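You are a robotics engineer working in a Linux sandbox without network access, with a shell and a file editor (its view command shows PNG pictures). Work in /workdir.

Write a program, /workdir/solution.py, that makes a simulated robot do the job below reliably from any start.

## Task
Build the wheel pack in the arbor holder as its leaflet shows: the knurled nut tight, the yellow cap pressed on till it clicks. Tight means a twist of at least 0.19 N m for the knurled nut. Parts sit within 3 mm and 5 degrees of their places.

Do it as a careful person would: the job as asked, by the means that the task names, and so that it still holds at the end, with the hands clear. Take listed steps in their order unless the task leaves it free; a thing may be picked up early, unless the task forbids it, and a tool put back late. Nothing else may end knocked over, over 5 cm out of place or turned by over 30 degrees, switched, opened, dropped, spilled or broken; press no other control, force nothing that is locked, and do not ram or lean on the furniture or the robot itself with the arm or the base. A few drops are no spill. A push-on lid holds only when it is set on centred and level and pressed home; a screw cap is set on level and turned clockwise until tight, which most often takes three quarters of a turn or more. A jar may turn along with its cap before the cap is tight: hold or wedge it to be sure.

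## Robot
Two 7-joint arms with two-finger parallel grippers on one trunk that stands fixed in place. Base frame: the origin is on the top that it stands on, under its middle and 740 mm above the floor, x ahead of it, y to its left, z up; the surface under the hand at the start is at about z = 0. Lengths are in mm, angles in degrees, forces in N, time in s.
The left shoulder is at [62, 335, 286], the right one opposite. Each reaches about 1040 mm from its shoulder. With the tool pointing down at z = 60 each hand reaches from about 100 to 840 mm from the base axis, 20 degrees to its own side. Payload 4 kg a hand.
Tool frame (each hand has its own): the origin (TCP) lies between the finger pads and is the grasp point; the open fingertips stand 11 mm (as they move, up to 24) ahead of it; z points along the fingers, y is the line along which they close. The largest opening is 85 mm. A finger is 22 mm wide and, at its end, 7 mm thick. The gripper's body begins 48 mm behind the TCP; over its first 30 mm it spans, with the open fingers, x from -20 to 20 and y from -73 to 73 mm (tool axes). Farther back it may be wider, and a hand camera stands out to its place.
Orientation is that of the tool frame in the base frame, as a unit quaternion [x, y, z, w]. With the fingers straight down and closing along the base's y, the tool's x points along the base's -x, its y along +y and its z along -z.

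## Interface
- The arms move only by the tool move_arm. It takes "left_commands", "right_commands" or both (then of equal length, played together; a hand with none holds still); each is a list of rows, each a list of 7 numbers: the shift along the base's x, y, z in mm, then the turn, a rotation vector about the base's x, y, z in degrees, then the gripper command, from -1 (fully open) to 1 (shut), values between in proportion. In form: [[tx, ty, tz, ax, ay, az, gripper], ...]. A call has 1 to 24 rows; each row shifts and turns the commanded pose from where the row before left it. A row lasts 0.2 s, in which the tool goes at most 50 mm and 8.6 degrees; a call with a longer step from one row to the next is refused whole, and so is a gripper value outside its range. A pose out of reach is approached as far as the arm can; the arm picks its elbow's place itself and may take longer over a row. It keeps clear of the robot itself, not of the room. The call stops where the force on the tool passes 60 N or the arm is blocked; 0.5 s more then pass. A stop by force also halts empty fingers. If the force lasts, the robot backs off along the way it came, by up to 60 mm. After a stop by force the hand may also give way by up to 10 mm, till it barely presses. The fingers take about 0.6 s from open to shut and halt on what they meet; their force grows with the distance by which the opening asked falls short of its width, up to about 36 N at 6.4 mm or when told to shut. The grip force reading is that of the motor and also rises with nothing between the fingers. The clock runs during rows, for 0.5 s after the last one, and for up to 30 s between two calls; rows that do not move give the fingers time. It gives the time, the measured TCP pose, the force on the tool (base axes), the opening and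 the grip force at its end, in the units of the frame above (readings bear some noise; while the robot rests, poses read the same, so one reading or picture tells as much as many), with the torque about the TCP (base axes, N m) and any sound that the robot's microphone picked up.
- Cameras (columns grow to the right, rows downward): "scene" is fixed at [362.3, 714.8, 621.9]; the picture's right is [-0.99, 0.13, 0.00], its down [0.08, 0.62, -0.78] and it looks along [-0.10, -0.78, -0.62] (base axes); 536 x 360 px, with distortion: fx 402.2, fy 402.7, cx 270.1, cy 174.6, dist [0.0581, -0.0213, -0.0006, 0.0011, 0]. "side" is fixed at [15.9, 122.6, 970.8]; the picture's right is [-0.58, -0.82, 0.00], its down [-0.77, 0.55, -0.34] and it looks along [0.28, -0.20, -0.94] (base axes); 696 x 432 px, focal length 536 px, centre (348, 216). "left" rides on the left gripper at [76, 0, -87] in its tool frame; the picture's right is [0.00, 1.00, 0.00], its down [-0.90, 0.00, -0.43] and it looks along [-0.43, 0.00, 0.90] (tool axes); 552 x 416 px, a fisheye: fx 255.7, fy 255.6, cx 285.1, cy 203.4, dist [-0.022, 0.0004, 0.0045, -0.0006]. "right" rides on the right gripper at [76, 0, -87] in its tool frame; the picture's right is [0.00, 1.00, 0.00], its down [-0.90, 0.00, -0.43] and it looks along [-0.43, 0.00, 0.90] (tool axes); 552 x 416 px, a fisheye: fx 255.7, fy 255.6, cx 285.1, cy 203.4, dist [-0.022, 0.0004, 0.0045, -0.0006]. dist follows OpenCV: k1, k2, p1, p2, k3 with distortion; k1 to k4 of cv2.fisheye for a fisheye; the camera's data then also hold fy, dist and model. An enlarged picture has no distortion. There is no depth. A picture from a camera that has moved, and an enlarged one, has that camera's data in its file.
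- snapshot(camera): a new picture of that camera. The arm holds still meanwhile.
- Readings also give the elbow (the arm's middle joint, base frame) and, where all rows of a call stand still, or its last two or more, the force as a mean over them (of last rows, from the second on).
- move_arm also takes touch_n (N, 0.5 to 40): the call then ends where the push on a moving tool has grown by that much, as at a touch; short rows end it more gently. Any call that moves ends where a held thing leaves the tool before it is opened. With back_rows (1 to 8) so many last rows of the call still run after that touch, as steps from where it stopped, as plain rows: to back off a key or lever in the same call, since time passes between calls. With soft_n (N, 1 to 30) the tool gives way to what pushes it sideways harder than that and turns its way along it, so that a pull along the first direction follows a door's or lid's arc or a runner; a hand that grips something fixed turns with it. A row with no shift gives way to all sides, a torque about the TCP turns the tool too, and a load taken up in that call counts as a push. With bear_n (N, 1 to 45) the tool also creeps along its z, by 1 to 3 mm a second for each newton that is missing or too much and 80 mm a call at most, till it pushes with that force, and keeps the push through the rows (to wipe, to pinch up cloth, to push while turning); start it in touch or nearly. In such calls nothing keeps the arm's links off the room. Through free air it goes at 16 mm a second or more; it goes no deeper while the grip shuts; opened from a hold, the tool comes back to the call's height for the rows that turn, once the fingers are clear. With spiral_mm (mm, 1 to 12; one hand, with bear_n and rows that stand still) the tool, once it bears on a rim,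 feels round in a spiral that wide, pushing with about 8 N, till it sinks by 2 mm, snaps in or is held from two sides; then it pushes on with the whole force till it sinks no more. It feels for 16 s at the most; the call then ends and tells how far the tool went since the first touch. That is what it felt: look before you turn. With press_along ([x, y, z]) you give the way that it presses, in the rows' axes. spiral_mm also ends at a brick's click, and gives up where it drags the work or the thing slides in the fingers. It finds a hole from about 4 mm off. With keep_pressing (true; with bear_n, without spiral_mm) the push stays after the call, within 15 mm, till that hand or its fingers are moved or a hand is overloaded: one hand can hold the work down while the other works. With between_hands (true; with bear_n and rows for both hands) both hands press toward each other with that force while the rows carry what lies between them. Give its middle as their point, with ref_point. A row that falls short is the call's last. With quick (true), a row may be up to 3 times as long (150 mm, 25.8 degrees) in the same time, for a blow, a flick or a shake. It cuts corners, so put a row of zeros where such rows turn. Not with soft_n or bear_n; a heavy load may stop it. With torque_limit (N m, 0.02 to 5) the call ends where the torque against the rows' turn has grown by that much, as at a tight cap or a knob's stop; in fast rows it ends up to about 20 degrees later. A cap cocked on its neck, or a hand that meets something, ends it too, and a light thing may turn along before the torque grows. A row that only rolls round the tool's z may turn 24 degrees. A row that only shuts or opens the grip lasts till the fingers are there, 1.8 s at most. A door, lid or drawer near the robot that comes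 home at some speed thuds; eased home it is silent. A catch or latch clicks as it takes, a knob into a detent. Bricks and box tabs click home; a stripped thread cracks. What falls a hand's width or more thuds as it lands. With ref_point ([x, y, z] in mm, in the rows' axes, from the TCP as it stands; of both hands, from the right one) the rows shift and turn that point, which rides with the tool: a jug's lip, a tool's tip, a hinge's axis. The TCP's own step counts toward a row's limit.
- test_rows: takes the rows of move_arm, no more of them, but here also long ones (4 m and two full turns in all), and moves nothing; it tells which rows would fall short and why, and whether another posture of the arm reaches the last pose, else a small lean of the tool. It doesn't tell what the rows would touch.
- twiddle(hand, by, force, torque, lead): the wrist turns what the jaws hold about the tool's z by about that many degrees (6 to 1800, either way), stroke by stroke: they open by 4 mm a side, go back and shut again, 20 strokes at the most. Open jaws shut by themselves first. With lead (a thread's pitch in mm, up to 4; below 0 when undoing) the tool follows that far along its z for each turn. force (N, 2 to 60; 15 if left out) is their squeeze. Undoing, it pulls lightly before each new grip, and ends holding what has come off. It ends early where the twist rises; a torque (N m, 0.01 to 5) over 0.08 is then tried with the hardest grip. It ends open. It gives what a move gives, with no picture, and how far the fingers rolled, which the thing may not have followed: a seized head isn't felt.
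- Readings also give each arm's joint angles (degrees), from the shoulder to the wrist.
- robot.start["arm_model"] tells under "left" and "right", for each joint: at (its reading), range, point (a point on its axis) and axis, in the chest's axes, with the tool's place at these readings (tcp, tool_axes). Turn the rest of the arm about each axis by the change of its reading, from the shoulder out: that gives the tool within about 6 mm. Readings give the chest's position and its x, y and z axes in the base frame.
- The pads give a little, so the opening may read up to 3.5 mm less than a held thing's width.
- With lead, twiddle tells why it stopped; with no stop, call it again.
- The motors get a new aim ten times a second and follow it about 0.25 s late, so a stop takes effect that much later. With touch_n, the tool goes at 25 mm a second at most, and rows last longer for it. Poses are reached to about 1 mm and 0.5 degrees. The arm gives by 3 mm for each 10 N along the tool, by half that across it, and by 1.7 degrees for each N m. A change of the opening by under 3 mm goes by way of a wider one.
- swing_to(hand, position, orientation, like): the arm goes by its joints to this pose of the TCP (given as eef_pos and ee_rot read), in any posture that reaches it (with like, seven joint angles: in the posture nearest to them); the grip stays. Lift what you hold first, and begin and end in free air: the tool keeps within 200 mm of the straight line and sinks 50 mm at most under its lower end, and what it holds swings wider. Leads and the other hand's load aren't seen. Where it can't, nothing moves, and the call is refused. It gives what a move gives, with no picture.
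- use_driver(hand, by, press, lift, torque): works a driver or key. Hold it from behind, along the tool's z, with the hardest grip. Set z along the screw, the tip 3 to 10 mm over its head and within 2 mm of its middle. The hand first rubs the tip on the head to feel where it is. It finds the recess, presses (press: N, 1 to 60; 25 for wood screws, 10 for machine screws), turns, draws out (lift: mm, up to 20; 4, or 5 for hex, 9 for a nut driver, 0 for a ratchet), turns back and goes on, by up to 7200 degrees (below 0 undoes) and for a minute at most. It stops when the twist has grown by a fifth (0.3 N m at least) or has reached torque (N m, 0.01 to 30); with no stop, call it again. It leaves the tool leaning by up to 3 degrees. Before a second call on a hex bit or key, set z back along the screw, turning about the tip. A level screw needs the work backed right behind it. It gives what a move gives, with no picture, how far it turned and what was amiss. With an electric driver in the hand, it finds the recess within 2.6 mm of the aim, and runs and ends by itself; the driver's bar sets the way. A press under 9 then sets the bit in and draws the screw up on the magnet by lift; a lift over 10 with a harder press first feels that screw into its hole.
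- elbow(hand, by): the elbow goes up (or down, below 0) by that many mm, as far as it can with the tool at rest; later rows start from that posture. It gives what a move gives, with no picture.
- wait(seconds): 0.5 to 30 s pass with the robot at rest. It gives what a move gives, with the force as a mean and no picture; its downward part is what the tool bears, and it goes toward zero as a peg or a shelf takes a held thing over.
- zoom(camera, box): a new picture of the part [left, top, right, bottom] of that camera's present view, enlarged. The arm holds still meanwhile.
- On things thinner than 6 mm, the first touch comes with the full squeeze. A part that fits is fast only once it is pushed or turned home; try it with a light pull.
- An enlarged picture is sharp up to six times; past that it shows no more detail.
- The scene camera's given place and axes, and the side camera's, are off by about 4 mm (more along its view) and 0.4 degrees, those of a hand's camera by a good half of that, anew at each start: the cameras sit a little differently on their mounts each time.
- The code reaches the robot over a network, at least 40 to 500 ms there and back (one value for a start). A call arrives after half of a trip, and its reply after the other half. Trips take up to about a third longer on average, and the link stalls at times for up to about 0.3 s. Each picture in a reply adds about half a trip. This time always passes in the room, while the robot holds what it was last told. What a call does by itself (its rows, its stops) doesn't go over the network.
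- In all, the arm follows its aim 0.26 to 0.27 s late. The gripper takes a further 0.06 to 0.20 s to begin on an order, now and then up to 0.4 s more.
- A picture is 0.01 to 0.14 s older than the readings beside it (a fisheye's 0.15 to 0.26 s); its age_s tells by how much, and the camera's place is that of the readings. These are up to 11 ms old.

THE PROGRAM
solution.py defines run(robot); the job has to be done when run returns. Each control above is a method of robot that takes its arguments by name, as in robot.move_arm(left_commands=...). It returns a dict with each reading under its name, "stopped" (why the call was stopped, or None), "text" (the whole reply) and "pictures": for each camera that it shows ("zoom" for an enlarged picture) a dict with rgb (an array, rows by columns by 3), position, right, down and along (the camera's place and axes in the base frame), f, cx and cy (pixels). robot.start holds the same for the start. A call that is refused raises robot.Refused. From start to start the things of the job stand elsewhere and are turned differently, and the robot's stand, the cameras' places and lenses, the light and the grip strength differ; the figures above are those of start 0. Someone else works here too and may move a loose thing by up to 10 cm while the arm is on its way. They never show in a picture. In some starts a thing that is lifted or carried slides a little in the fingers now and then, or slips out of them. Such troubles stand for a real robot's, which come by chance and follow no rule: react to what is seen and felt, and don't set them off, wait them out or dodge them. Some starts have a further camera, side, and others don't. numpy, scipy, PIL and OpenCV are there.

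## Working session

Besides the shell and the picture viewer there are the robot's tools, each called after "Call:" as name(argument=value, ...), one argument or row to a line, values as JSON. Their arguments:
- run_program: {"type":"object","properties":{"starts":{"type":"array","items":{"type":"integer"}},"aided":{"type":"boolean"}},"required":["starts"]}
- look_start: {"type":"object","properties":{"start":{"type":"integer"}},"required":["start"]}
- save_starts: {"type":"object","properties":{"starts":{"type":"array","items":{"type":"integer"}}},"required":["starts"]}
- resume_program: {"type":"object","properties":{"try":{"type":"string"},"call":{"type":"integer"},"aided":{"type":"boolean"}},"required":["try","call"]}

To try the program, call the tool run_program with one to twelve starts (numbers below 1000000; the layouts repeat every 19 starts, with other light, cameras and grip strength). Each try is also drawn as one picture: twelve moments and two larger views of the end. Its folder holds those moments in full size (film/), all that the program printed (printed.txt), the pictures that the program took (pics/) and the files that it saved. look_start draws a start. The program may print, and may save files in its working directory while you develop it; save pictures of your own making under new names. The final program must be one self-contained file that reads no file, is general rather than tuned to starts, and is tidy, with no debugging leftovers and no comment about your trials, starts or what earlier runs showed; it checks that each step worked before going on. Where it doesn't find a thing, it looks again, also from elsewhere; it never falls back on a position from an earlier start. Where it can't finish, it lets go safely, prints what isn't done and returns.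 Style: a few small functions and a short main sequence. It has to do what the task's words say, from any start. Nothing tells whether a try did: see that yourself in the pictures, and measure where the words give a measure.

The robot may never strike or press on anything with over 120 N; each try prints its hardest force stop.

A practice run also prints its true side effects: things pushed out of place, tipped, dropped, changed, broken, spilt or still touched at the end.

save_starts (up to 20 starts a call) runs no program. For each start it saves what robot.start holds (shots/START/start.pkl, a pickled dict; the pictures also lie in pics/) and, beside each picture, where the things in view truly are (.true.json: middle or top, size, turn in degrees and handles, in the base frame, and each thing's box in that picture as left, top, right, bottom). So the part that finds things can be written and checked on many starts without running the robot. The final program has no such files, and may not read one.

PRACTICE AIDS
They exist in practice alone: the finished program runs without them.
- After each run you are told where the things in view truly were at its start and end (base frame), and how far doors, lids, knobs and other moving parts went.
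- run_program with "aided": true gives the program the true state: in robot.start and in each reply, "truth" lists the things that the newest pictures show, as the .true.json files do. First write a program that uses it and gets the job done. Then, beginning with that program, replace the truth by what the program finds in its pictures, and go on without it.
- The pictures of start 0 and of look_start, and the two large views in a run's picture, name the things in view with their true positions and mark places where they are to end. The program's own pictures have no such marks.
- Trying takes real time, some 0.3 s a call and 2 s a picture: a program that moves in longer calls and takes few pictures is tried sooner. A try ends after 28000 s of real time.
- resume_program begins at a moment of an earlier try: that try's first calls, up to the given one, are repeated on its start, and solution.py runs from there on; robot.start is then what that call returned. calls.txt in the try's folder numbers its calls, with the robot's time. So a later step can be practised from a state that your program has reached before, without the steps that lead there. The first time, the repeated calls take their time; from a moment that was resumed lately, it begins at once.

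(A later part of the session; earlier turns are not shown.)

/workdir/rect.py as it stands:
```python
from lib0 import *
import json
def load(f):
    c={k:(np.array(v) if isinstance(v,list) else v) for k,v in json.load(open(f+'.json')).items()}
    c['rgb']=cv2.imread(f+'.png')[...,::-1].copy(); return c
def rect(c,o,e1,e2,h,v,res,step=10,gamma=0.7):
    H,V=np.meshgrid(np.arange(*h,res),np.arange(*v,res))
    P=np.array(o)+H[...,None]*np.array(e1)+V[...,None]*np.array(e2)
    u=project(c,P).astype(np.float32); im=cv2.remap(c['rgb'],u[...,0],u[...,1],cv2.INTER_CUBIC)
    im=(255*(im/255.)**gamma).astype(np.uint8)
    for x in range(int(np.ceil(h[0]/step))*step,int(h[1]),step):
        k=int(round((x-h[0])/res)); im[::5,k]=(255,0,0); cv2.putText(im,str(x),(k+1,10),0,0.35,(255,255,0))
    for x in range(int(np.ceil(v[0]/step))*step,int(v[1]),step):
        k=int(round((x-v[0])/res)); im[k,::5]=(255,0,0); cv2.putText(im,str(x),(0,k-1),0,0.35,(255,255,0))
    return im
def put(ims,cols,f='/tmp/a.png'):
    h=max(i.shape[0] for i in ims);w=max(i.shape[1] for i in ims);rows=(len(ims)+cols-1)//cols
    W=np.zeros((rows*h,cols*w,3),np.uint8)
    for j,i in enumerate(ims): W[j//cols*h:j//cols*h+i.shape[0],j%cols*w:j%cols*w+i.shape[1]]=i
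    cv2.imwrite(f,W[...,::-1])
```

View /tmp/a.png

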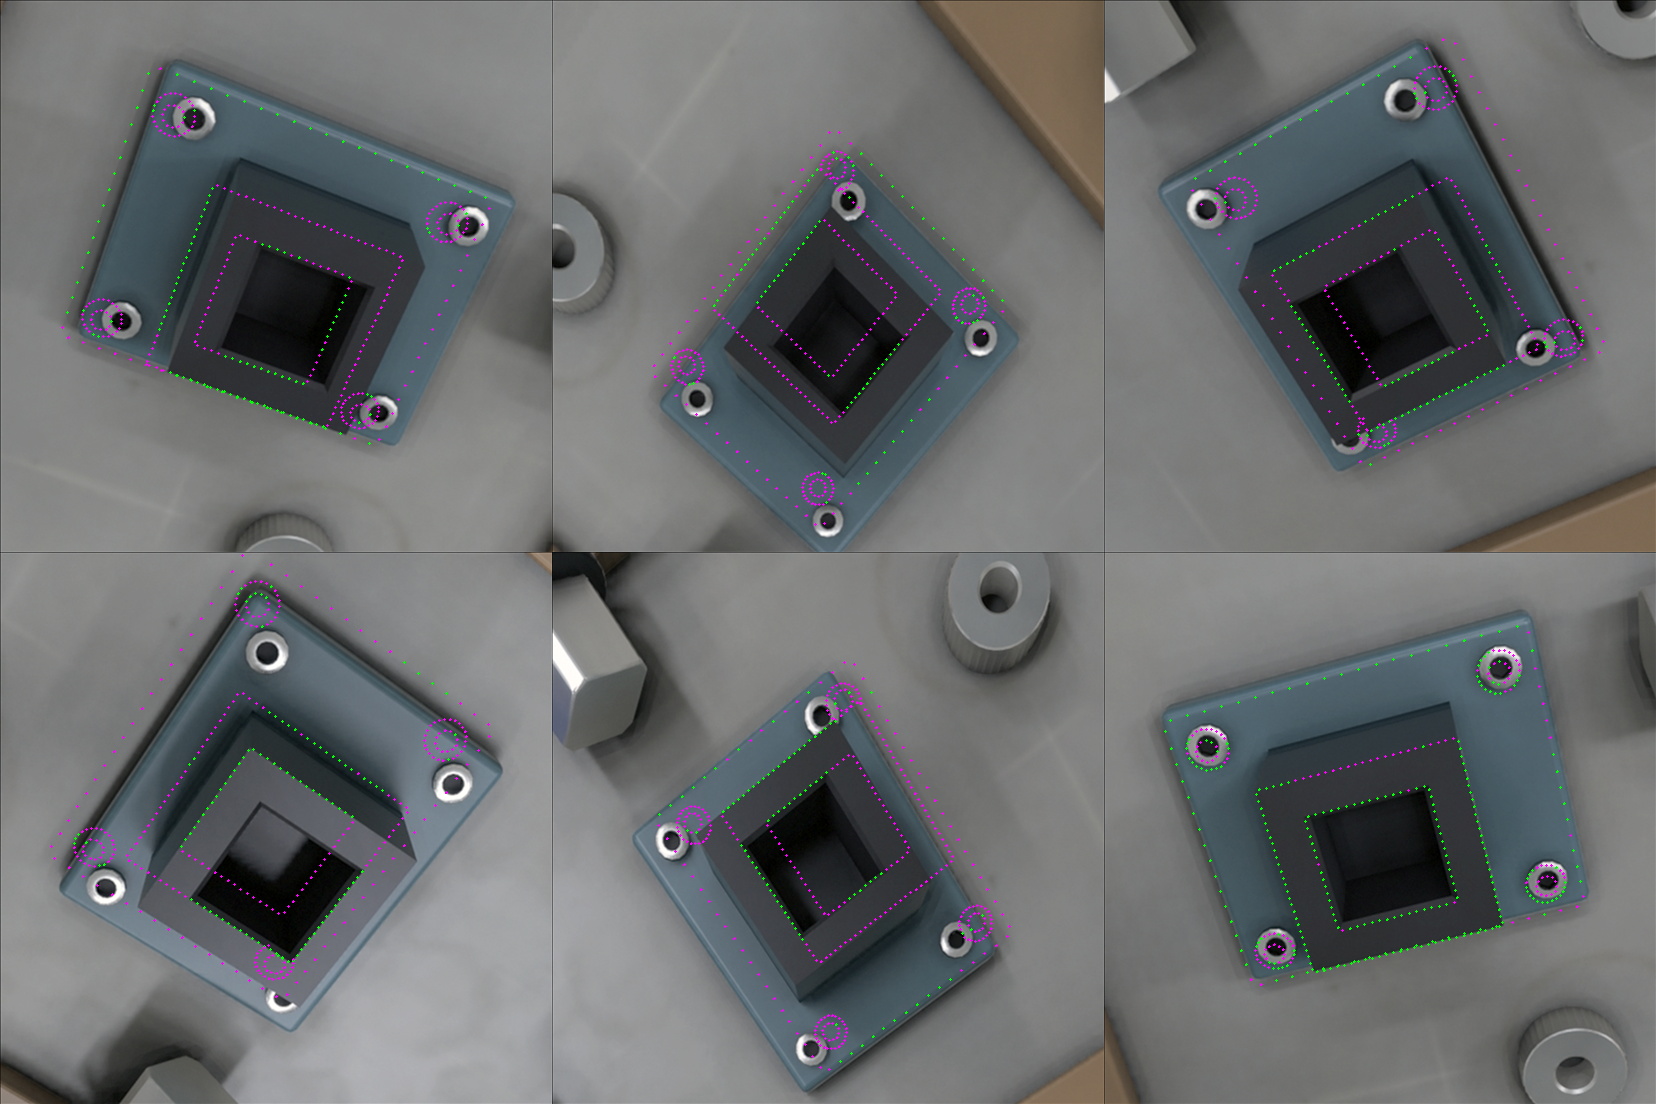

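```bash
cd /workdir; ls; cat src/10_head.py src/20_shapes.py
```

```text
__pycache__
build.sh
collect.py
dat.py
data
last.sh
lib0.py
mont.py
ortho.py
pics
rect.py
runs
shots
sol.py
solution.py
src
start0
t1.py
tr.py
"""Builds the wheel pack: arbor into its holder, spacers and wheels onto it, nut tight, cap pressed on.

Lengths are in mm and angles in degrees. A pose is a pair (point, 3 x 3 matrix of axes) in the base frame.
"""
from dataclasses import dataclass
from functools import cached_property, lru_cache

import cv2
import numpy as np
from scipy import ndimage
from scipy.spatial.transform import Rotation

X, Y, Z = np.eye(3)


class Failed(Exception):
    """A step did not work."""


# ---------------------------------------------------------------- geometry

def unit(v):
    return np.asarray(v, float) / np.linalg.norm(v, axis=-1, keepdims=True)


def turn(axis, degrees):
    return Rotation.from_rotvec(np.radians(degrees) * np.asarray(axis, float)).as_matrix()


def turn_vector(matrix):
    return Rotation.from_matrix(matrix).as_rotvec(degrees=True)


def angle(a, b):
    return np.degrees(np.arccos(np.clip(unit(a) @ unit(b), -1, 1)))


def heading(degrees):
    return np.array([np.cos(np.radians(degrees)), np.sin(np.radians(degrees)), 0])


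def frame(z, x=(1, 0.01, 0.02)):
    """Axes with the given z, and x as near to the given one as can be."""
    z = unit(z)
    x = unit(x - z * (z @ x) + 1e-9 * np.array([1, 2, 0]))
    return np.array([x, [z[1] * x[2] - z[2] * x[1], z[2] * x[0] - z[0] * x[2], z[0] * x[1] - z[1] * x[0]], z]).T


def lattice(*axes):
    return np.stack(np.meshgrid(*axes, indexing="ij"), -1).astype(float)


# ---------------------------------------------------------------- the parts' shapes

def line_samples(segments, step=2.0):
    """Points along straight edges, with the edges' directions."""
    points, tangents = [], []
    for a, b in np.asarray(segments, float):
        n = max(1, int(np.linalg.norm(b - a) / step))
        points.append(a + np.outer((np.arange(n) + 0.5) / n, b - a))
        tangents.append(np.tile(unit(b - a), (n, 1)))
    return np.vstack(points), np.vstack(tangents)


def circle_samples(radius, z, step=2.0):
    n = int(2 * np.pi * radius / step)
    out = np.array([heading(a) for a in (np.arange(n) + 0.5) * 360 / n])
    return radius * out + z * Z, np.cross(Z, out)


def joined(samples):
    return tuple(np.vstack(column) for column in zip(*samples))


def outline(corners, z):
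    corners = [(x, y, z) for x, y in corners]
    return list(zip(corners, corners[1:] + corners[:1]))


def rectangle(x, y, z):
    return outline([(x, y), (-x, y), (-x, -y), (x, -y)], z)


def unhidden(points, eye, inside):
    """Which of the points the eye sees past the solid that inside() describes."""
    steps = np.arange(1.5, 60, 2.5)[:, None, None]
    return ~inside(points + steps * unit(eye - points)).any(0)


class Turned:
    """A solid of revolution about z, given by the corners (radius, z) of its section."""

    def __init__(self, section, marks=(), plain=()):
        self.section = np.array(section, float)
        self.radius, self.low, self.high = self.section[:, 0].max(), self.section[:, 1].min(), self.section[:, 1].max()
        corners = [c for c in section if c not in plain]
        self.circles = joined([circle_samples(r, z) for r, z in corners + list(marks) if r > 0])
        self.sides = [(a, b) for a, b in zip(section, section[1:] + section[:1])
                      if abs(a[1] - b[1]) > 3 and a[0] > 0 and a in corners and b in corners]
        self.solid = np.zeros((int(4 * (self.high - self.low)) + 9, int(4 * self.radius) + 9), np.uint8)
        cv2.fillPoly(self.solid, [np.int32(np.round(4 * (self.section - [0, self.low - 1])))], 1)
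        self.solid = cv2.erode(self.solid, np.ones((3, 3)))

    def inside(self, p):
        row = np.clip(4 * (p[..., 2] - self.low + 1) + 0.5, 0, self.solid.shape[0] - 1)
        column = np.minimum(4 * np.hypot(p[..., 0], p[..., 1]) + 0.5, self.solid.shape[1] - 1)
        return self.solid[row.astype(int), column.astype(int)] > 0

    @lru_cache(maxsize=20000)
    def seen_from(self, polar, distance):
        """The creases and outlines that show to an eye in the xz plane."""
        eye = distance * turn(Y, polar)[:, 2]
        samples = [self.circles]
        for (r0, z0), (r1, z1) in self.sides:
            cosine = (r0 + (eye[2] - z0) * (r1 - r0) / (z1 - z0)) / max(eye[0], 1e-6)
            if abs(cosine) < 1:
                for sign in (1, -1):
                    out = heading(sign * np.degrees(np.arccos(cosine)))
                    samples.append(line_samples([(r0 * out + z0 * Z, r1 * out + z1 * Z)], 1.5))
        points, tangents = joined(samples)
        shown = unhidden(points, eye, self.inside)
        return points[shown], tangents[shown]

    def edges(self, pose, eye):
        centre, axis = pose[0], pose[1][:, 2]
        axes, distance = frame(axis, eye - centre), np.linalg.norm(eye - centre)
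        points, tangents = self.seen_from(2 * round(angle(axis, eye - centre) / 2), 1.1 ** round(np.log(distance) / 0.0953))
        return centre + points @ axes.T, tangents @ axes.T

    def depth(self, axis):
        """How far the lowest point lies under the origin."""
        return (self.section[:, 0] * np.hypot(axis[0], axis[1]) - self.section[:, 1] * axis[2]).max()

    @cached_property
    def skin(self):
        """Points all over the surface."""
        ends = np.c_[self.section[:, 0], 0 * self.section[:, 0], self.section[:, 1]]
        section = np.vstack([ends, line_samples(list(zip(ends, np.roll(ends, -1, 0))))[0]])
        return np.vstack([circle_samples(r, z, 1.5)[0] for r, _, z in section if r > 1])


class Wire:
    """A solid given by its edges and by a test for the points that it hides."""

    def __init__(self, samples, inside):
        (self.points, self.tangents), self.inside = joined(samples), inside

    def edges(self, pose, eye):
        centre, axes = pose
        shown = unhidden(self.points, (eye - centre) @ axes, self.inside)
        return centre + self.points[shown] @ axes.T, self.tangents[shown] @ axes.T


def ring(radius, height, bore=10.25, bevel=0.6, hub=None):
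    h = height / 2
    upper = [(bore, h - 1), (bore + 1, h)] + ([(radius - bevel, h), (radius, h - bevel)] if bevel else [(radius, h)])
    return Turned(upper + [(r, -z) for r, z in upper[::-1]], marks=[(hub, h), (hub, -h)] if hub else [])


def in_foot(p):
    x, y = np.abs(p[..., 0]), np.abs(p[..., 1])
    return ((np.maximum(x, y) < 14.6) & (x + y < 25.6) & (np.abs(p[..., 2] + 21) < 14.6)) | ARBOR.inside(p)


def in_holder(p):
    return (np.abs(p[..., :2]).max(-1) < BLOCK - 0.4) & (p[..., 2] < SOCKET_TOP - 0.4)


# The arbor's origin is the middle of its flange, the holder's lies on the bench, the others' is their middle.
FOOT_END, FLANGE, SHOULDER, TIP = -36.0, 6.0, 115.0, 148.0
PLATE, PLATE_TOP, BLOCK, SOCKET_TOP = (43.5, 53.5), 12.0, 27.0, 50.0
ARBOR = Turned([(0, -36), (14.5, -36), (14.5, -6), (23.5, -6), (24, -5.5), (24, 5.5), (23.5, 6), (9.9, 6), (9.9, 114),
                (8.9, 115), (5.8, 115), (5.8, 146.5), (4.5, 148), (0, 148)], plain=[(14.5, -36), (14.5, -6)])
OCTAGON = [(15, 11), (11, 15), (-11, 15), (-15, 11), (-15, -11), (-11, -15), (11, -15), (15, -11)]
FOOT = Wire([line_samples(outline(OCTAGON, -36) + [((x, y, -35), (x, y, -7)) for x, y in OCTAGON])], in_foot)
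SCREWS = [np.array([x, y, 0]) for x in (-33, 33) for y in (-43, 43)]
HOLDER = Wire([line_samples(rectangle(BLOCK, BLOCK, SOCKET_TOP) + rectangle(16.75, 16.75, SOCKET_TOP))]
              + [(at + p, t) for at in SCREWS for p, t in (circle_samples(6, 13, 1.5), circle_samples(3.1, 15, 1.5))]
              + [line_samples(rectangle(*PLATE, PLATE_TOP - 1), 5)], in_holder)
CUP = Turned([(10.25, -13), (10.25, -9), (11.25, -8), (22, -8), (33.5, 8), (33, 14), (37.5, 14), (37.5, 7), (25, -14), (11.25, -14)])
CAP = Turned([(0, 9), (6.3, 9), (9.5, 5.5), (9.5, -9), (7, -9), (6.2, -8), (6.2, 4), (0, 4)], marks=[(9.5, 2)])


@dataclass(eq=False)
class Part:
    name: str
    shape: Turned
    colour: str
    reversible: bool = True
    pose: tuple = None
```

```bash
cd /workdir; cat src/30_vision.py; cat dat.py t1.py
```

```text
# ---------------------------------------------------------------- pictures

BINS = 12
COLOURS = {  # ranges of hue (degrees), saturation and brightness (the bench has 1)
    "red": ((-20, 9), (0.45, 1), (0.25, 9)),
    "orange": ((9, 24), (0.5, 1), (0.5, 9)),
    "brass": ((36, 56), (0.42, 1), (0.35, 9)),
    "yellow": ((40, 62), (0.62, 1), (0.6, 9)),
    "green": ((110, 165), (0.3, 1), (0.25, 9)),
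    "blue": ((208, 240), (0.5, 1), (0.3, 9)),
    "teal": ((180, 212), (0.18, 0.62), (0.25, 1.3)),
    "wood": ((20, 38), (0.2, 0.62), (0.45, 2)),
    "black": ((-60, 300), (0, 0.35), (0, 0.62)),
    "grey": ((-60, 300), (0, 0.17), (0.6, 9)),
}


class View:
    """An enlarged (so undistorted) picture with its camera."""

    def __init__(self, picture, white, mount):
        axes = np.stack([picture[k] for k in ("right", "down", "along")], 1)
        self.given = np.array(picture["position"]), Rotation.from_matrix(axes).as_matrix()
        self.f, self.middle = picture["f"], np.array([picture["cx"], picture["cy"]]) - 0.5
        self.rgb = picture["rgb"].astype(np.float32) / np.float32(white)
        self.size = np.array(self.rgb.shape[1::-1])
        self.mount = mount

    @property
    def camera(self):
        """The camera's pose, corrected by the shift and turn in which its mount is off."""
        position, axes = self.given
        return position + axes @ self.mount[:3], axes @ turn(self.mount[3:], 1)

    def project(self, points, camera=None):
        eye, axes = camera or self.camera
        local = (points - eye) @ axes
        return self.f * local[..., :2] / np.maximum(local[..., 2:], 1) + self.middle

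    def within(self, pixels, margin=2):
        return ((pixels > margin) & (pixels < self.size - 1 - margin)).all(-1)

    def scale(self, point):
        """Pixels for each mm at that point."""
        eye, axes = self.camera
        return self.f / max((point - eye) @ axes[:, 2], 1)

    def sample(self, image, points):
        """The image's values at a lattice of points, and which of them are in view."""
        pixels = self.project(points).astype(np.float32)
        return cv2.remap(image.astype(np.float32), pixels, None, cv2.INTER_LINEAR), self.within(pixels)

    @cached_property
    def hsv(self):
        hsv = cv2.cvtColor(cv2.GaussianBlur(self.rgb, (0, 0), 0.8), cv2.COLOR_RGB2HSV)
        hsv[..., 0] = (hsv[..., 0] + 60) % 360 - 60
        bench = (hsv[..., 1] < 0.15) & (hsv[..., 2] > 70) & (hsv[..., 2] < 175)
        hsv[..., 2] /= np.median(hsv[..., 2][bench]) if bench.mean() > 0.05 else 115
        return hsv

    def mask(self, colour):
        low, high = np.array(COLOURS[colour], np.float32).T
        return ((self.hsv >= low) & (self.hsv <= high)).all(-1)

    @cached_property
    def edges(self):
        """Edge points; and for each direction and pixel the nearest such point and its distance."""
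        image = cv2.GaussianBlur(np.log(self.rgb + 40), (0, 0), 0.9 if self.f < 700 else 1.3)
        gx, gy = cv2.Sobel(image, -1, 1, 0), cv2.Sobel(image, -1, 0, 1)
        xx, yy, xy = (gx * gx).sum(2), (gy * gy).sum(2), (gx * gy).sum(2)
        strength, normal = np.sqrt(xx + yy), np.arctan2(2 * xy, xx - yy) / 2
        across = np.dstack([np.cos(normal), np.sin(normal)])
        pixels = np.float32(np.dstack(np.indices(strength.shape)[::-1]))
        ahead, behind = (cv2.remap(strength, pixels + s * across, None, cv2.INTER_LINEAR) for s in (1, -1))
        ridge = (strength > np.maximum(ahead, behind)) & (strength > 3.5 * np.median(strength))
        pixels += across * ((ahead - behind) / (4 * strength - 2 * ahead - 2 * behind + 1e-6) * ridge)[..., None]
        points, nearest, distance, first = [], [], [], 0
        for k in range(BINS):
            chosen = ridge & (np.cos(2 * (normal - k * np.pi / BINS)) > np.cos(2 * np.pi / BINS))
            chosen[0, 0] = True
            d, label = cv2.distanceTransformWithLabels(np.uint8(~chosen), cv2.DIST_L2, 5, labelType=cv2.DIST_LABEL_PIXEL)
            points.append(pixels[chosen])
            nearest.append(np.uint16(np.minimum(label - 1 + first, 65535)))
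            distance.append(np.uint8(np.minimum(4 * d, 255)))
            first += chosen.sum()
        return np.vstack(points), np.array(nearest), np.array(distance)

    def outline(self, shape, pose, camera=None):
        """The shape's visible edge points, their pixels, their normals in the picture and their direction bins."""
        camera = camera or self.camera
        points, tangents = shape.edges(pose, camera[0])
        pixels = self.project(points, camera)
        along = unit(self.project(points + 0.1 * tangents, camera) - pixels + 1e-9)
        normals = along[:, ::-1] * [-1, 1]
        return points, pixels, normals, np.round(np.arctan2(normals[:, 1], normals[:, 0]) * BINS / np.pi).astype(int) % BINS


def match(view, shape, pose, reach):
    """Pairs the shape's edge points with the picture's: points, directions of the gaps, gaps (mm) and weights."""
    eye, axes = view.camera
    points, pixels, normals, bins = view.outline(shape, pose)
    seen = view.within(pixels)
    points, pixels, normals, bins = points[seen], pixels[seen], normals[seen], bins[seen]
    found, nearest, _ = view.edges
    column, row = np.round(pixels).astype(int).T
    offset = found[nearest[bins, row, column]] - pixels
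    plane = np.c_[normals, -((pixels - view.middle) * normals).sum(1) / view.f] @ axes.T
    scale = view.f / ((points - eye) @ axes[:, 2]) * np.linalg.norm(plane, axis=1)
    gap = (offset * normals).sum(1) / scale
    away = np.hypot(gap, np.maximum(np.linalg.norm(offset, axis=1) - 1, 0) / scale / 2)
    weight = np.maximum(1 - (away / np.maximum(reach, 1.8 / scale)) ** 2, 0) ** 2
    return points, unit(plane), gap, weight


def refine(views, shape, pose, reaches=(4, 3, 2, 2, 1.5, 1, 1, 0.7, 0.7), stiffness=(1, 1, 1, 100, 100, 100), mount=None):
    """Fits the pose (and, if given, the views' mount) to the edges. Gives it with the share of edges that are borne out."""
    centre, axes = pose
    for reach in reaches:
        normal, right = np.diag(np.r_[stiffness, [0.1] * 3, [1e4] * 3]), np.zeros(12)
        for view in views:
            points, push, gap, weight = match(view, shape, (centre, axes), reach)
            eye, camera = view.camera
            free = mount is view.mount
            rows = np.hstack([push, np.cross(points - centre, push), -free * push @ camera,
                              -free * np.cross(points - eye, push) @ camera])
            normal += rows.T @ (rows * weight[:, None])
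            right += rows.T @ (weight * gap)
        step = np.linalg.solve(normal, right)
        centre, axes = centre + step[:3], turn(np.degrees(step[3:6]), 1) @ axes
        if mount is not None:
            mount += np.r_[step[6:9], np.degrees(step[9:])]
    weights = np.concatenate([match(view, shape, (centre, axes), reaches[-1])[3] for view in views])
    return (centre, axes), weights.sum() / (len(weights) + 20)


def search(views, shape, poses, shifts, blur=2.0, keep=4):
    """Tries each pose at each shift and gives the few whose edges lie nearest to the pictures'."""
    support, count = np.zeros((len(poses), len(shifts))), np.full((len(poses), 1), 10.0)
    for view in views:
        camera, distance = view.camera, view.edges[2]
        middle = np.mean([pose[0] for pose in poses], 0)
        moves = np.round(view.project(middle + shifts) - view.project(middle)).astype(int) @ [1, view.size[0]]
        worth = np.exp(-0.5 * (np.arange(256, dtype=np.float32) / (4 * blur * view.scale(middle))) ** 2)
        for k, pose in enumerate(poses):
            _, pixels, _, bins = view.outline(shape, pose, camera)
            used = np.linspace(0, len(pixels) - 1, 60).astype(int)
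            used = used[view.within(pixels[used])]
            index = bins[used] * distance[0].size + np.round(pixels[used]).astype(int) @ [1, view.size[0]]
            support[k] += worth[distance.take(index[:, None] + moves, mode="clip")].sum(0)
            count[k] += len(used)
    score = support / count
    return [(poses[k][0] + shifts[score[k].argmax()], poses[k][1]) for k in np.argsort(-score.max(1))[:keep]]


def best_fit(views, shape, poses, **options):
    return max((refine(views, shape, pose, **options) for pose in poses), key=lambda fit: fit[1])


def peaks(views, masks, cells, height, radius, most, least=0.15):
    """The places in a plane where the views agree that their masks are set."""
    points = np.dstack([cells, np.full(cells.shape[:2], height)])
    total, seen = 0, 0
    for view, mask in zip(views, masks):
        values, within = view.sample(mask, points)
        total, seen = total + values * within, seen + within
    share = ndimage.gaussian_filter(total / np.maximum(seen, min(1.5, len(views))), 0.6 * radius / 3)
    top = (share == ndimage.maximum_filter(share, 7)) & (share > least * share.max()) & (share > 0.03)
    return points[top][np.argsort(-share[top])[:most]]


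def showing(views, point, most=4):
    """The views that show the point best."""
    views = [view for view in views if view.within(view.project(point), 12)]
    return sorted(views, key=lambda view: -view.scale(point) * (view.camera[0] - point)[2] / np.linalg.norm(view.camera[0] - point))[:most]


import pickle, numpy as np, cv2
from sol import *
from rect import put
def white_of(pics):
    px=np.vstack([p['rgb'][::4,::4].reshape(-1,3) for p in pics]).astype(float)
    m=(np.ptp(px,axis=1)<0.25*px.max(1))&(px.max(1)>60); w=np.median(px[m]/px[m][:,1:2],0); return w
def load(n):
    log,th=pickle.load(open(f'/workdir/data/{n}.pkl','rb'))
    W={h:white_of([l[3] for l in log[1:] if l[0]=='survey' and l[1]==h]) for h in('left','right')}
    M={h:np.zeros(6) for h in W}; V={}
    for l in log[1:]:
        v=View(l[3],W[l[1]],M[l[1]]); v.hand=l[1]; V.setdefault(l[0],[]).append(v)
    return V,M,th,log[0][1]
HY={0:(320,40),1:(370,-10),2:(370,-10),3:(320,-60),4:(370,-10),5:(370,90),6:(370,-110),7:(370,-10),8:(370,90),9:(370,-10),10:(320,90),11:(370,-10),12:(370,-10),13:(320,-10),14:(320,-10),15:(370,-10),16:(370,90),17:(370,90),18:(370,-10)}
def draw(v,shapes,c=None,half=None,sz=450,edges=False,reach=0.7):
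    im=np.clip(v.rgb,0,255).astype(np.uint8)
    if edges:
        im=im.copy(); e=np.round(v.edges[0]).astype(int).clip(0,551); im[e[:,1],e[:,0]]=(255,255,255)
    if c is None: u=v.size/2-0.5;h=v.size[0]/2
    else: u=v.project(np.array(c,float));h=half*v.scale(np.array(c,float))
    s=sz/(2*h); A=np.array([[s,0,sz/2-s*u[0]],[0,s,sz/2-s*u[1]]]); im=cv2.warpAffine(im,A,(sz,sz),flags=cv2.INTER_CUBIC)
    im=(255*(im/255.)**0.75).astype(np.uint8)
    for sh,pose in shapes:
        p,_,g,w=match(v,sh,pose,reach)
        for q,k in zip(v.project(p),w):
            x,y=A@[*q,1]; cv2.circle(im,(int(round(x*4)),int(round(y*4))),4,(0,255,0) if k>0.3 else (255,0,255),-1,shift=2)
    return im
from dat import *
import time
for n in (19,21,22,23,25,26,27,29,30,34):
    V,M,th,st=load(n);t=time.time()
    H=np.array([*HY[n%19],0.])
    pose=(H+[2,-3,0],np.eye(3));out=[]
    for h in('left','right'):
        vs=[v for v in V['holder'] if v.hand==h]
        sh=lattice(np.arange(-8,9,2),np.arange(-8,9,2),[0]).reshape(-1,3)
        p,s=refine(vs,HOLDER,pose,reaches=(6,6,5,4,4,3,3,2,2,1.5,1,1,.7,.7,.5,.5),stiffness=(.1,.1,.1,1e9,1e9,100),mount=M[h])
        print(n,h,(p[0]-H).round(2),turn_vector(p[1]).round(2),round(s,2),M[h].round(2),round(time.time()-t,1))
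        if n==19: out+=[draw(v,[(HOLDER,p)],sz=552) for v in vs]
    if n==19: put(out,3)
```

```bash
cd /workdir; cat collect.py lib0.py tr.py build.sh last.sh mont.py
```

```text
import sys; sys.path.insert(0,'/workdir')
from lib0 import *
S={'left':np.array([60,330,285.8]),'right':np.array([60,-330,285.8])}
SG={'left':np.array([-1,1,1,1,1,1,1]),'right':np.array([1,1,-1,1,-1,1,-1])}
def ik0(h,p,R):
    w=np.array(p)-309.5*R.apply([0,0,1])-S[h];d=np.linalg.norm(w)
    q4=np.pi-np.arccos((420.8**2+314.3**2-d*d)/(2*420.8*314.3));q1=np.arctan2(w[1],w[0])
    q2=np.arccos(w[2]/d)-np.arccos((420.8**2+d*d-314.3**2)/(2*420.8*d))
    e=(Rot.from_euler('ZY',[q1,q2+q4]).inv()*R*Rot.from_euler('z',np.pi)).as_euler('ZYZ')
    return np.degrees([q1,q2,0,q4,*e])*SG[h]
def run(robot):
    L=Arm(robot,'left');R=Arm(robot,'right')
    log=[('start',robot.start)]
    def swing(A,p,Rr):
        q=ik0(A.h,p,Rr)
        A.last=robot.swing_to(hand=A.h,position=list(map(float,p)),orientation=Rr.as_quat().tolist(),like=q.tolist())
        A.p=np.array(p,float);A.R=Rr
        if A.last['stopped'] or np.abs(q-A.last[A.h+'_joint angles']).max()>15: print('swing',A.h,q.round(),A.last[A.h+'_joint angles'],A.last['stopped'])
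    things={}
    def note(r):
        for t in r.get('truth',[]): things[t['name']]=t
    note(robot.start)
    def shoot(A):
        r=robot.zoom(camera=A.h,box=[180,18,390,240]);note(r)
        log.append(('survey',A.h,{k:v for k,v in A.last.items() if k!='truth'},r['pictures']['zoom']))
        c=A.cam()
        for n,t in things.items():
            if n.split()[-1] not in('spacer','bush','nut','cap','arbor'): continue
            u=project(c,t['centre'])
            if abs(c['position'][1]-t['centre'][1])<125 and 35<u[1]<225:
                r=A.zoom(t['centre'],110 if 'arbor' in n else 45)
                log.append((n,A.h,None,r['pictures']['zoom']))
    swing(L,[330,300,330],tool(-90))
    swing(R,[330,-280,330],tool(90))
    swing(R,[260,-300,300],tool(20));shoot(R)
    for p in([380,-220,300],[260,-140,300],[380,-60,300]):
        R.go(p,tool(20));shoot(R)
    swing(R,[210,-320,420],tool(20))
    swing(L,[260,500,300],tool(-10));shoot(L)
    for p in([380,420,300],[260,340,300],[380,260,300],[260,180,300],[380,100,300],[260,20,300]):
        L.go(p,tool(-10));shoot(L)
    X,Y=np.meshgrid(np.arange(200,470,3.),np.arange(-250,250,3.));P=np.stack([X,Y,X*0+12],-1);n=0;k=0
    for l in log:
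        if l[0]!='survey':continue
        c=l[3];im=c['rgb']/np.median(c['rgb'].reshape(-1,3)[np.ptp(c['rgb'],axis=2).ravel()<22],0)
        u=project(c,P).astype(np.float32);w=cv2.remap(im.astype(np.float32),u[...,0],u[...,1],cv2.INTER_LINEAR)
        seen=w.sum(2)>0;n=n+seen;k=k+(seen&(w.max(2)<0.85)&(w[...,2]>=w[...,0]))
    m=cv2.morphologyEx(((k>=2)&(k>0.6*n)).astype(np.uint8),cv2.MORPH_CLOSE,np.ones((3,3)))
    _,lab,st,_=cv2.connectedComponentsWithStats(m);H=P[lab==1+st[1:,4].argmax()].mean(0);print('holder',H.round());H[2]=30
    def hview(A,az,lean,off):
        Rr=tool(az,lean);d=Rr.apply([-np.sin(np.radians(off)),0,np.cos(np.radians(off))])
        p=H-d*(310/-d[2])-Rr.apply(CAM)
        swing(A,p,Rr);r=A.zoom(H,75);log.append(('holder',A.h,{k:v for k,v in A.last.items() if k!='truth'},r['pictures']['zoom']))
    for A,sg in((L,1),(R,-1)):
        b=np.degrees(np.arctan2(H[1]-sg*330,H[0]-60))
        swing(A,[330,sg*100,330],tool(b))
        hview(A,b-110,0,20);hview(A,b,10,-5);hview(A,b+110,0,20)
        swing(A,[330,sg*100,330],tool(b))
        swing(A,[210,sg*320,420],tool(-sg*20))
    pickle.dump((log,things),open('log.pkl','wb'))
import numpy as np, cv2, pickle
from scipy.spatial.transform import Rotation as Rot
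CAM=np.array([76,0,-87.])
def unit(v): v=np.asarray(v,float); return v/np.linalg.norm(v)
def project(c,P):
    P=np.asarray(P,float)-c['position']
    x,y,z=P@c['right'],P@c['down'],P@c['along']
    if c.get('model')=='fisheye':
        r=np.hypot(x,y)+1e-9; th=np.arctan2(r,z); k=c['dist']
        s=th*(1+k[0]*th**2+k[1]*th**4+k[2]*th**6+k[3]*th**8)/r
        x,y=x*s,y*s
    else:
        x,y=x/z,y/z
        if 'dist' in c:
            k1,k2,p1,p2,k3=c['dist']; r2=x*x+y*y; g=1+k1*r2+k2*r2*r2+k3*r2**3
            x,y=x*g+2*p1*x*y+p2*(r2+2*x*x),y*g+p1*(r2+2*y*y)+2*p2*x*y
    return np.stack([c['f']*x+c['cx'],c.get('fy',c['f'])*y+c['cy']],-1)
def tool(az,lean=0):
    # az: direction (deg) in which camera stands out; lean about tool y (camera looks straight down at lean=25)
    return Rot.from_euler('z',az-180,degrees=True)*Rot.from_quat([0,1,0,0])*Rot.from_euler('y',lean,degrees=True)
class Arm:
    def __init__(s,robot,h):
        s.r=robot;s.h=h;s.last=robot.start;s.g=-1
        s.p=np.array(s.last[h+'_eef_pos']);s.R=Rot.from_quat(s.last[h+'_ee_rot'])
    def go(s,p,R=None,step=45,**kw):
        R=s.R if R is None else R
        d=np.array(p,float)-s.p;a=np.degrees((R*s.R.inv()).as_rotvec())
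        n=int(max(1,np.ceil(np.linalg.norm(d)/step),np.ceil(np.linalg.norm(a)/8)))
        rows=[[*(d/n),*(a/n),s.g]]*n
        for i in range(0,n,24):
            s.last=s.r.move_arm(**{s.h+'_commands':rows[i:i+24]},**kw)
            if s.last['stopped']: print('STOP',s.last['stopped'])
        s.p=np.array(p,float);s.R=R
        if s.last['stopped']: s.p=np.array(s.last[s.h+'_eef_pos']);s.R=Rot.from_quat(s.last[s.h+'_ee_rot'])
        return s.last
    def cam(s):
        c=dict(s.r.start['pictures'][s.h]); c.pop('rgb')
        R0=Rot.from_quat(s.r.start[s.h+'_ee_rot']);p0=np.array(s.r.start[s.h+'_eef_pos']);D=s.R*R0.inv()
        c['position']=s.p+D.apply(c['position']-p0)
        for k in('right','down','along'): c[k]=D.apply(c[k])
        return c
    def zoom(s,P,half):
        c=s.cam();u=project(c,P);h=half*c['f']/np.linalg.norm(np.array(P)-c['position'])
        return s.r.zoom(camera=s.h,box=np.clip([u[0]-h,u[1]-h,u[0]+h,u[1]+h],0,[552,416,552,416]).tolist())
    def view(s,P,az,lean,dist,half,off=8):
        R=tool(az,lean); d=R.apply([-np.sin(np.radians(off)),0,np.cos(np.radians(off))])
        p=np.array(P)-d*dist-R.apply(CAM)
        s.go(p,R); s.r.wait(seconds=0.5)
        return s.zoom(P,half)
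def frame(z,x):
    z=unit(z);x=unit(np.array(x,float)-z*(np.array(x)@z));return Rot.from_matrix(np.stack([x,np.cross(z,x),z],1))
def fk(m,q,chest=(0,0,285.8)):
    R=np.eye(3);t=np.zeros(3);pts=[]
    for a,p,x,v in zip(m['at'],m['point'],m['axis'],q):
        p=np.array(p);pts.append(R@p+t+chest)
        D=Rot.from_rotvec(unit(x)*np.radians(v-a)).as_matrix()
        t=t+R@(p-D@p);R=R@D
    return R@m['tcp']+t+chest, R@np.array(m['tool_axes']).T, np.array(pts)
def ik(m,p,R,q0,q3=0):
    from scipy.optimize import least_squares
    def f(x):
        q=np.insert(x,2,q3);a,B,_=fk(m,q);return np.r_[a-p,300*Rot.from_matrix(B@R.as_matrix().T).as_rotvec()]
    r=least_squares(f,np.delete(q0,2));return np.insert(r.x,2,q3),r.cost
def swivel(m,q):
    _,_,P=fk(m,q);a=unit(P[5]-P[1]);e=P[3]-P[1];u=unit(np.array([0,0,1])-a*a[2]);return np.degrees(np.arctan2(e@np.cross(a,u),e@u))
import json,glob
def truth(i):
    d={}
    for f in sorted(glob.glob(f'/workdir/shots/{i}/pics/*.true.json')):
        for t in json.load(open(f))['things']:
            k=t['name']
            if k in d and d[k]['centre']!=t['centre']: k=k+str(t['centre'])
            d[k]=t
    return d
if __name__=='__main__':
    for i in range(19):
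        print('---',i)
        for k,t in sorted(truth(i).items()):
            if 'carton' in k: continue
            print('  %-24s'%k[:24],[int(x) for x in t['centre']],[int(x) for x in t['size']],int(t['yaw']),t['tilt'],[int(x) for x in t['foot_top_z']],{a:b for a,b in t.items() if a not in('name','centre','size','yaw','tilt','foot_top_z','box')} or '')
#!/bin/bash
cd /workdir; cat src/*.py > ${1:-sol.py}
#!/bin/bash
ls -d /workdir/runs/* | tail -${1:-1}
import sys,glob
from PIL import Image, ImageDraw
def mont(files,out,cols=4,sz=450):
    rows=(len(files)+cols-1)//cols
    W=Image.new('RGB',(cols*sz,rows*sz))
    for j,f in enumerate(files):
        im=Image.open(f).convert('RGB'); s=sz/max(im.size); im=im.resize((int(im.size[0]*s),int(im.size[1]*s)),Image.LANCZOS)
        ImageDraw.Draw(im).text((4,4),f.split('/')[-1][:-4],fill=(255,255,0)); W.paste(im,((j%cols)*sz,(j//cols)*sz))
    W.save(out)
if __name__=='__main__':
    mont(sys.argv[4:],sys.argv[1],int(sys.argv[2]),int(sys.argv[3]))
```

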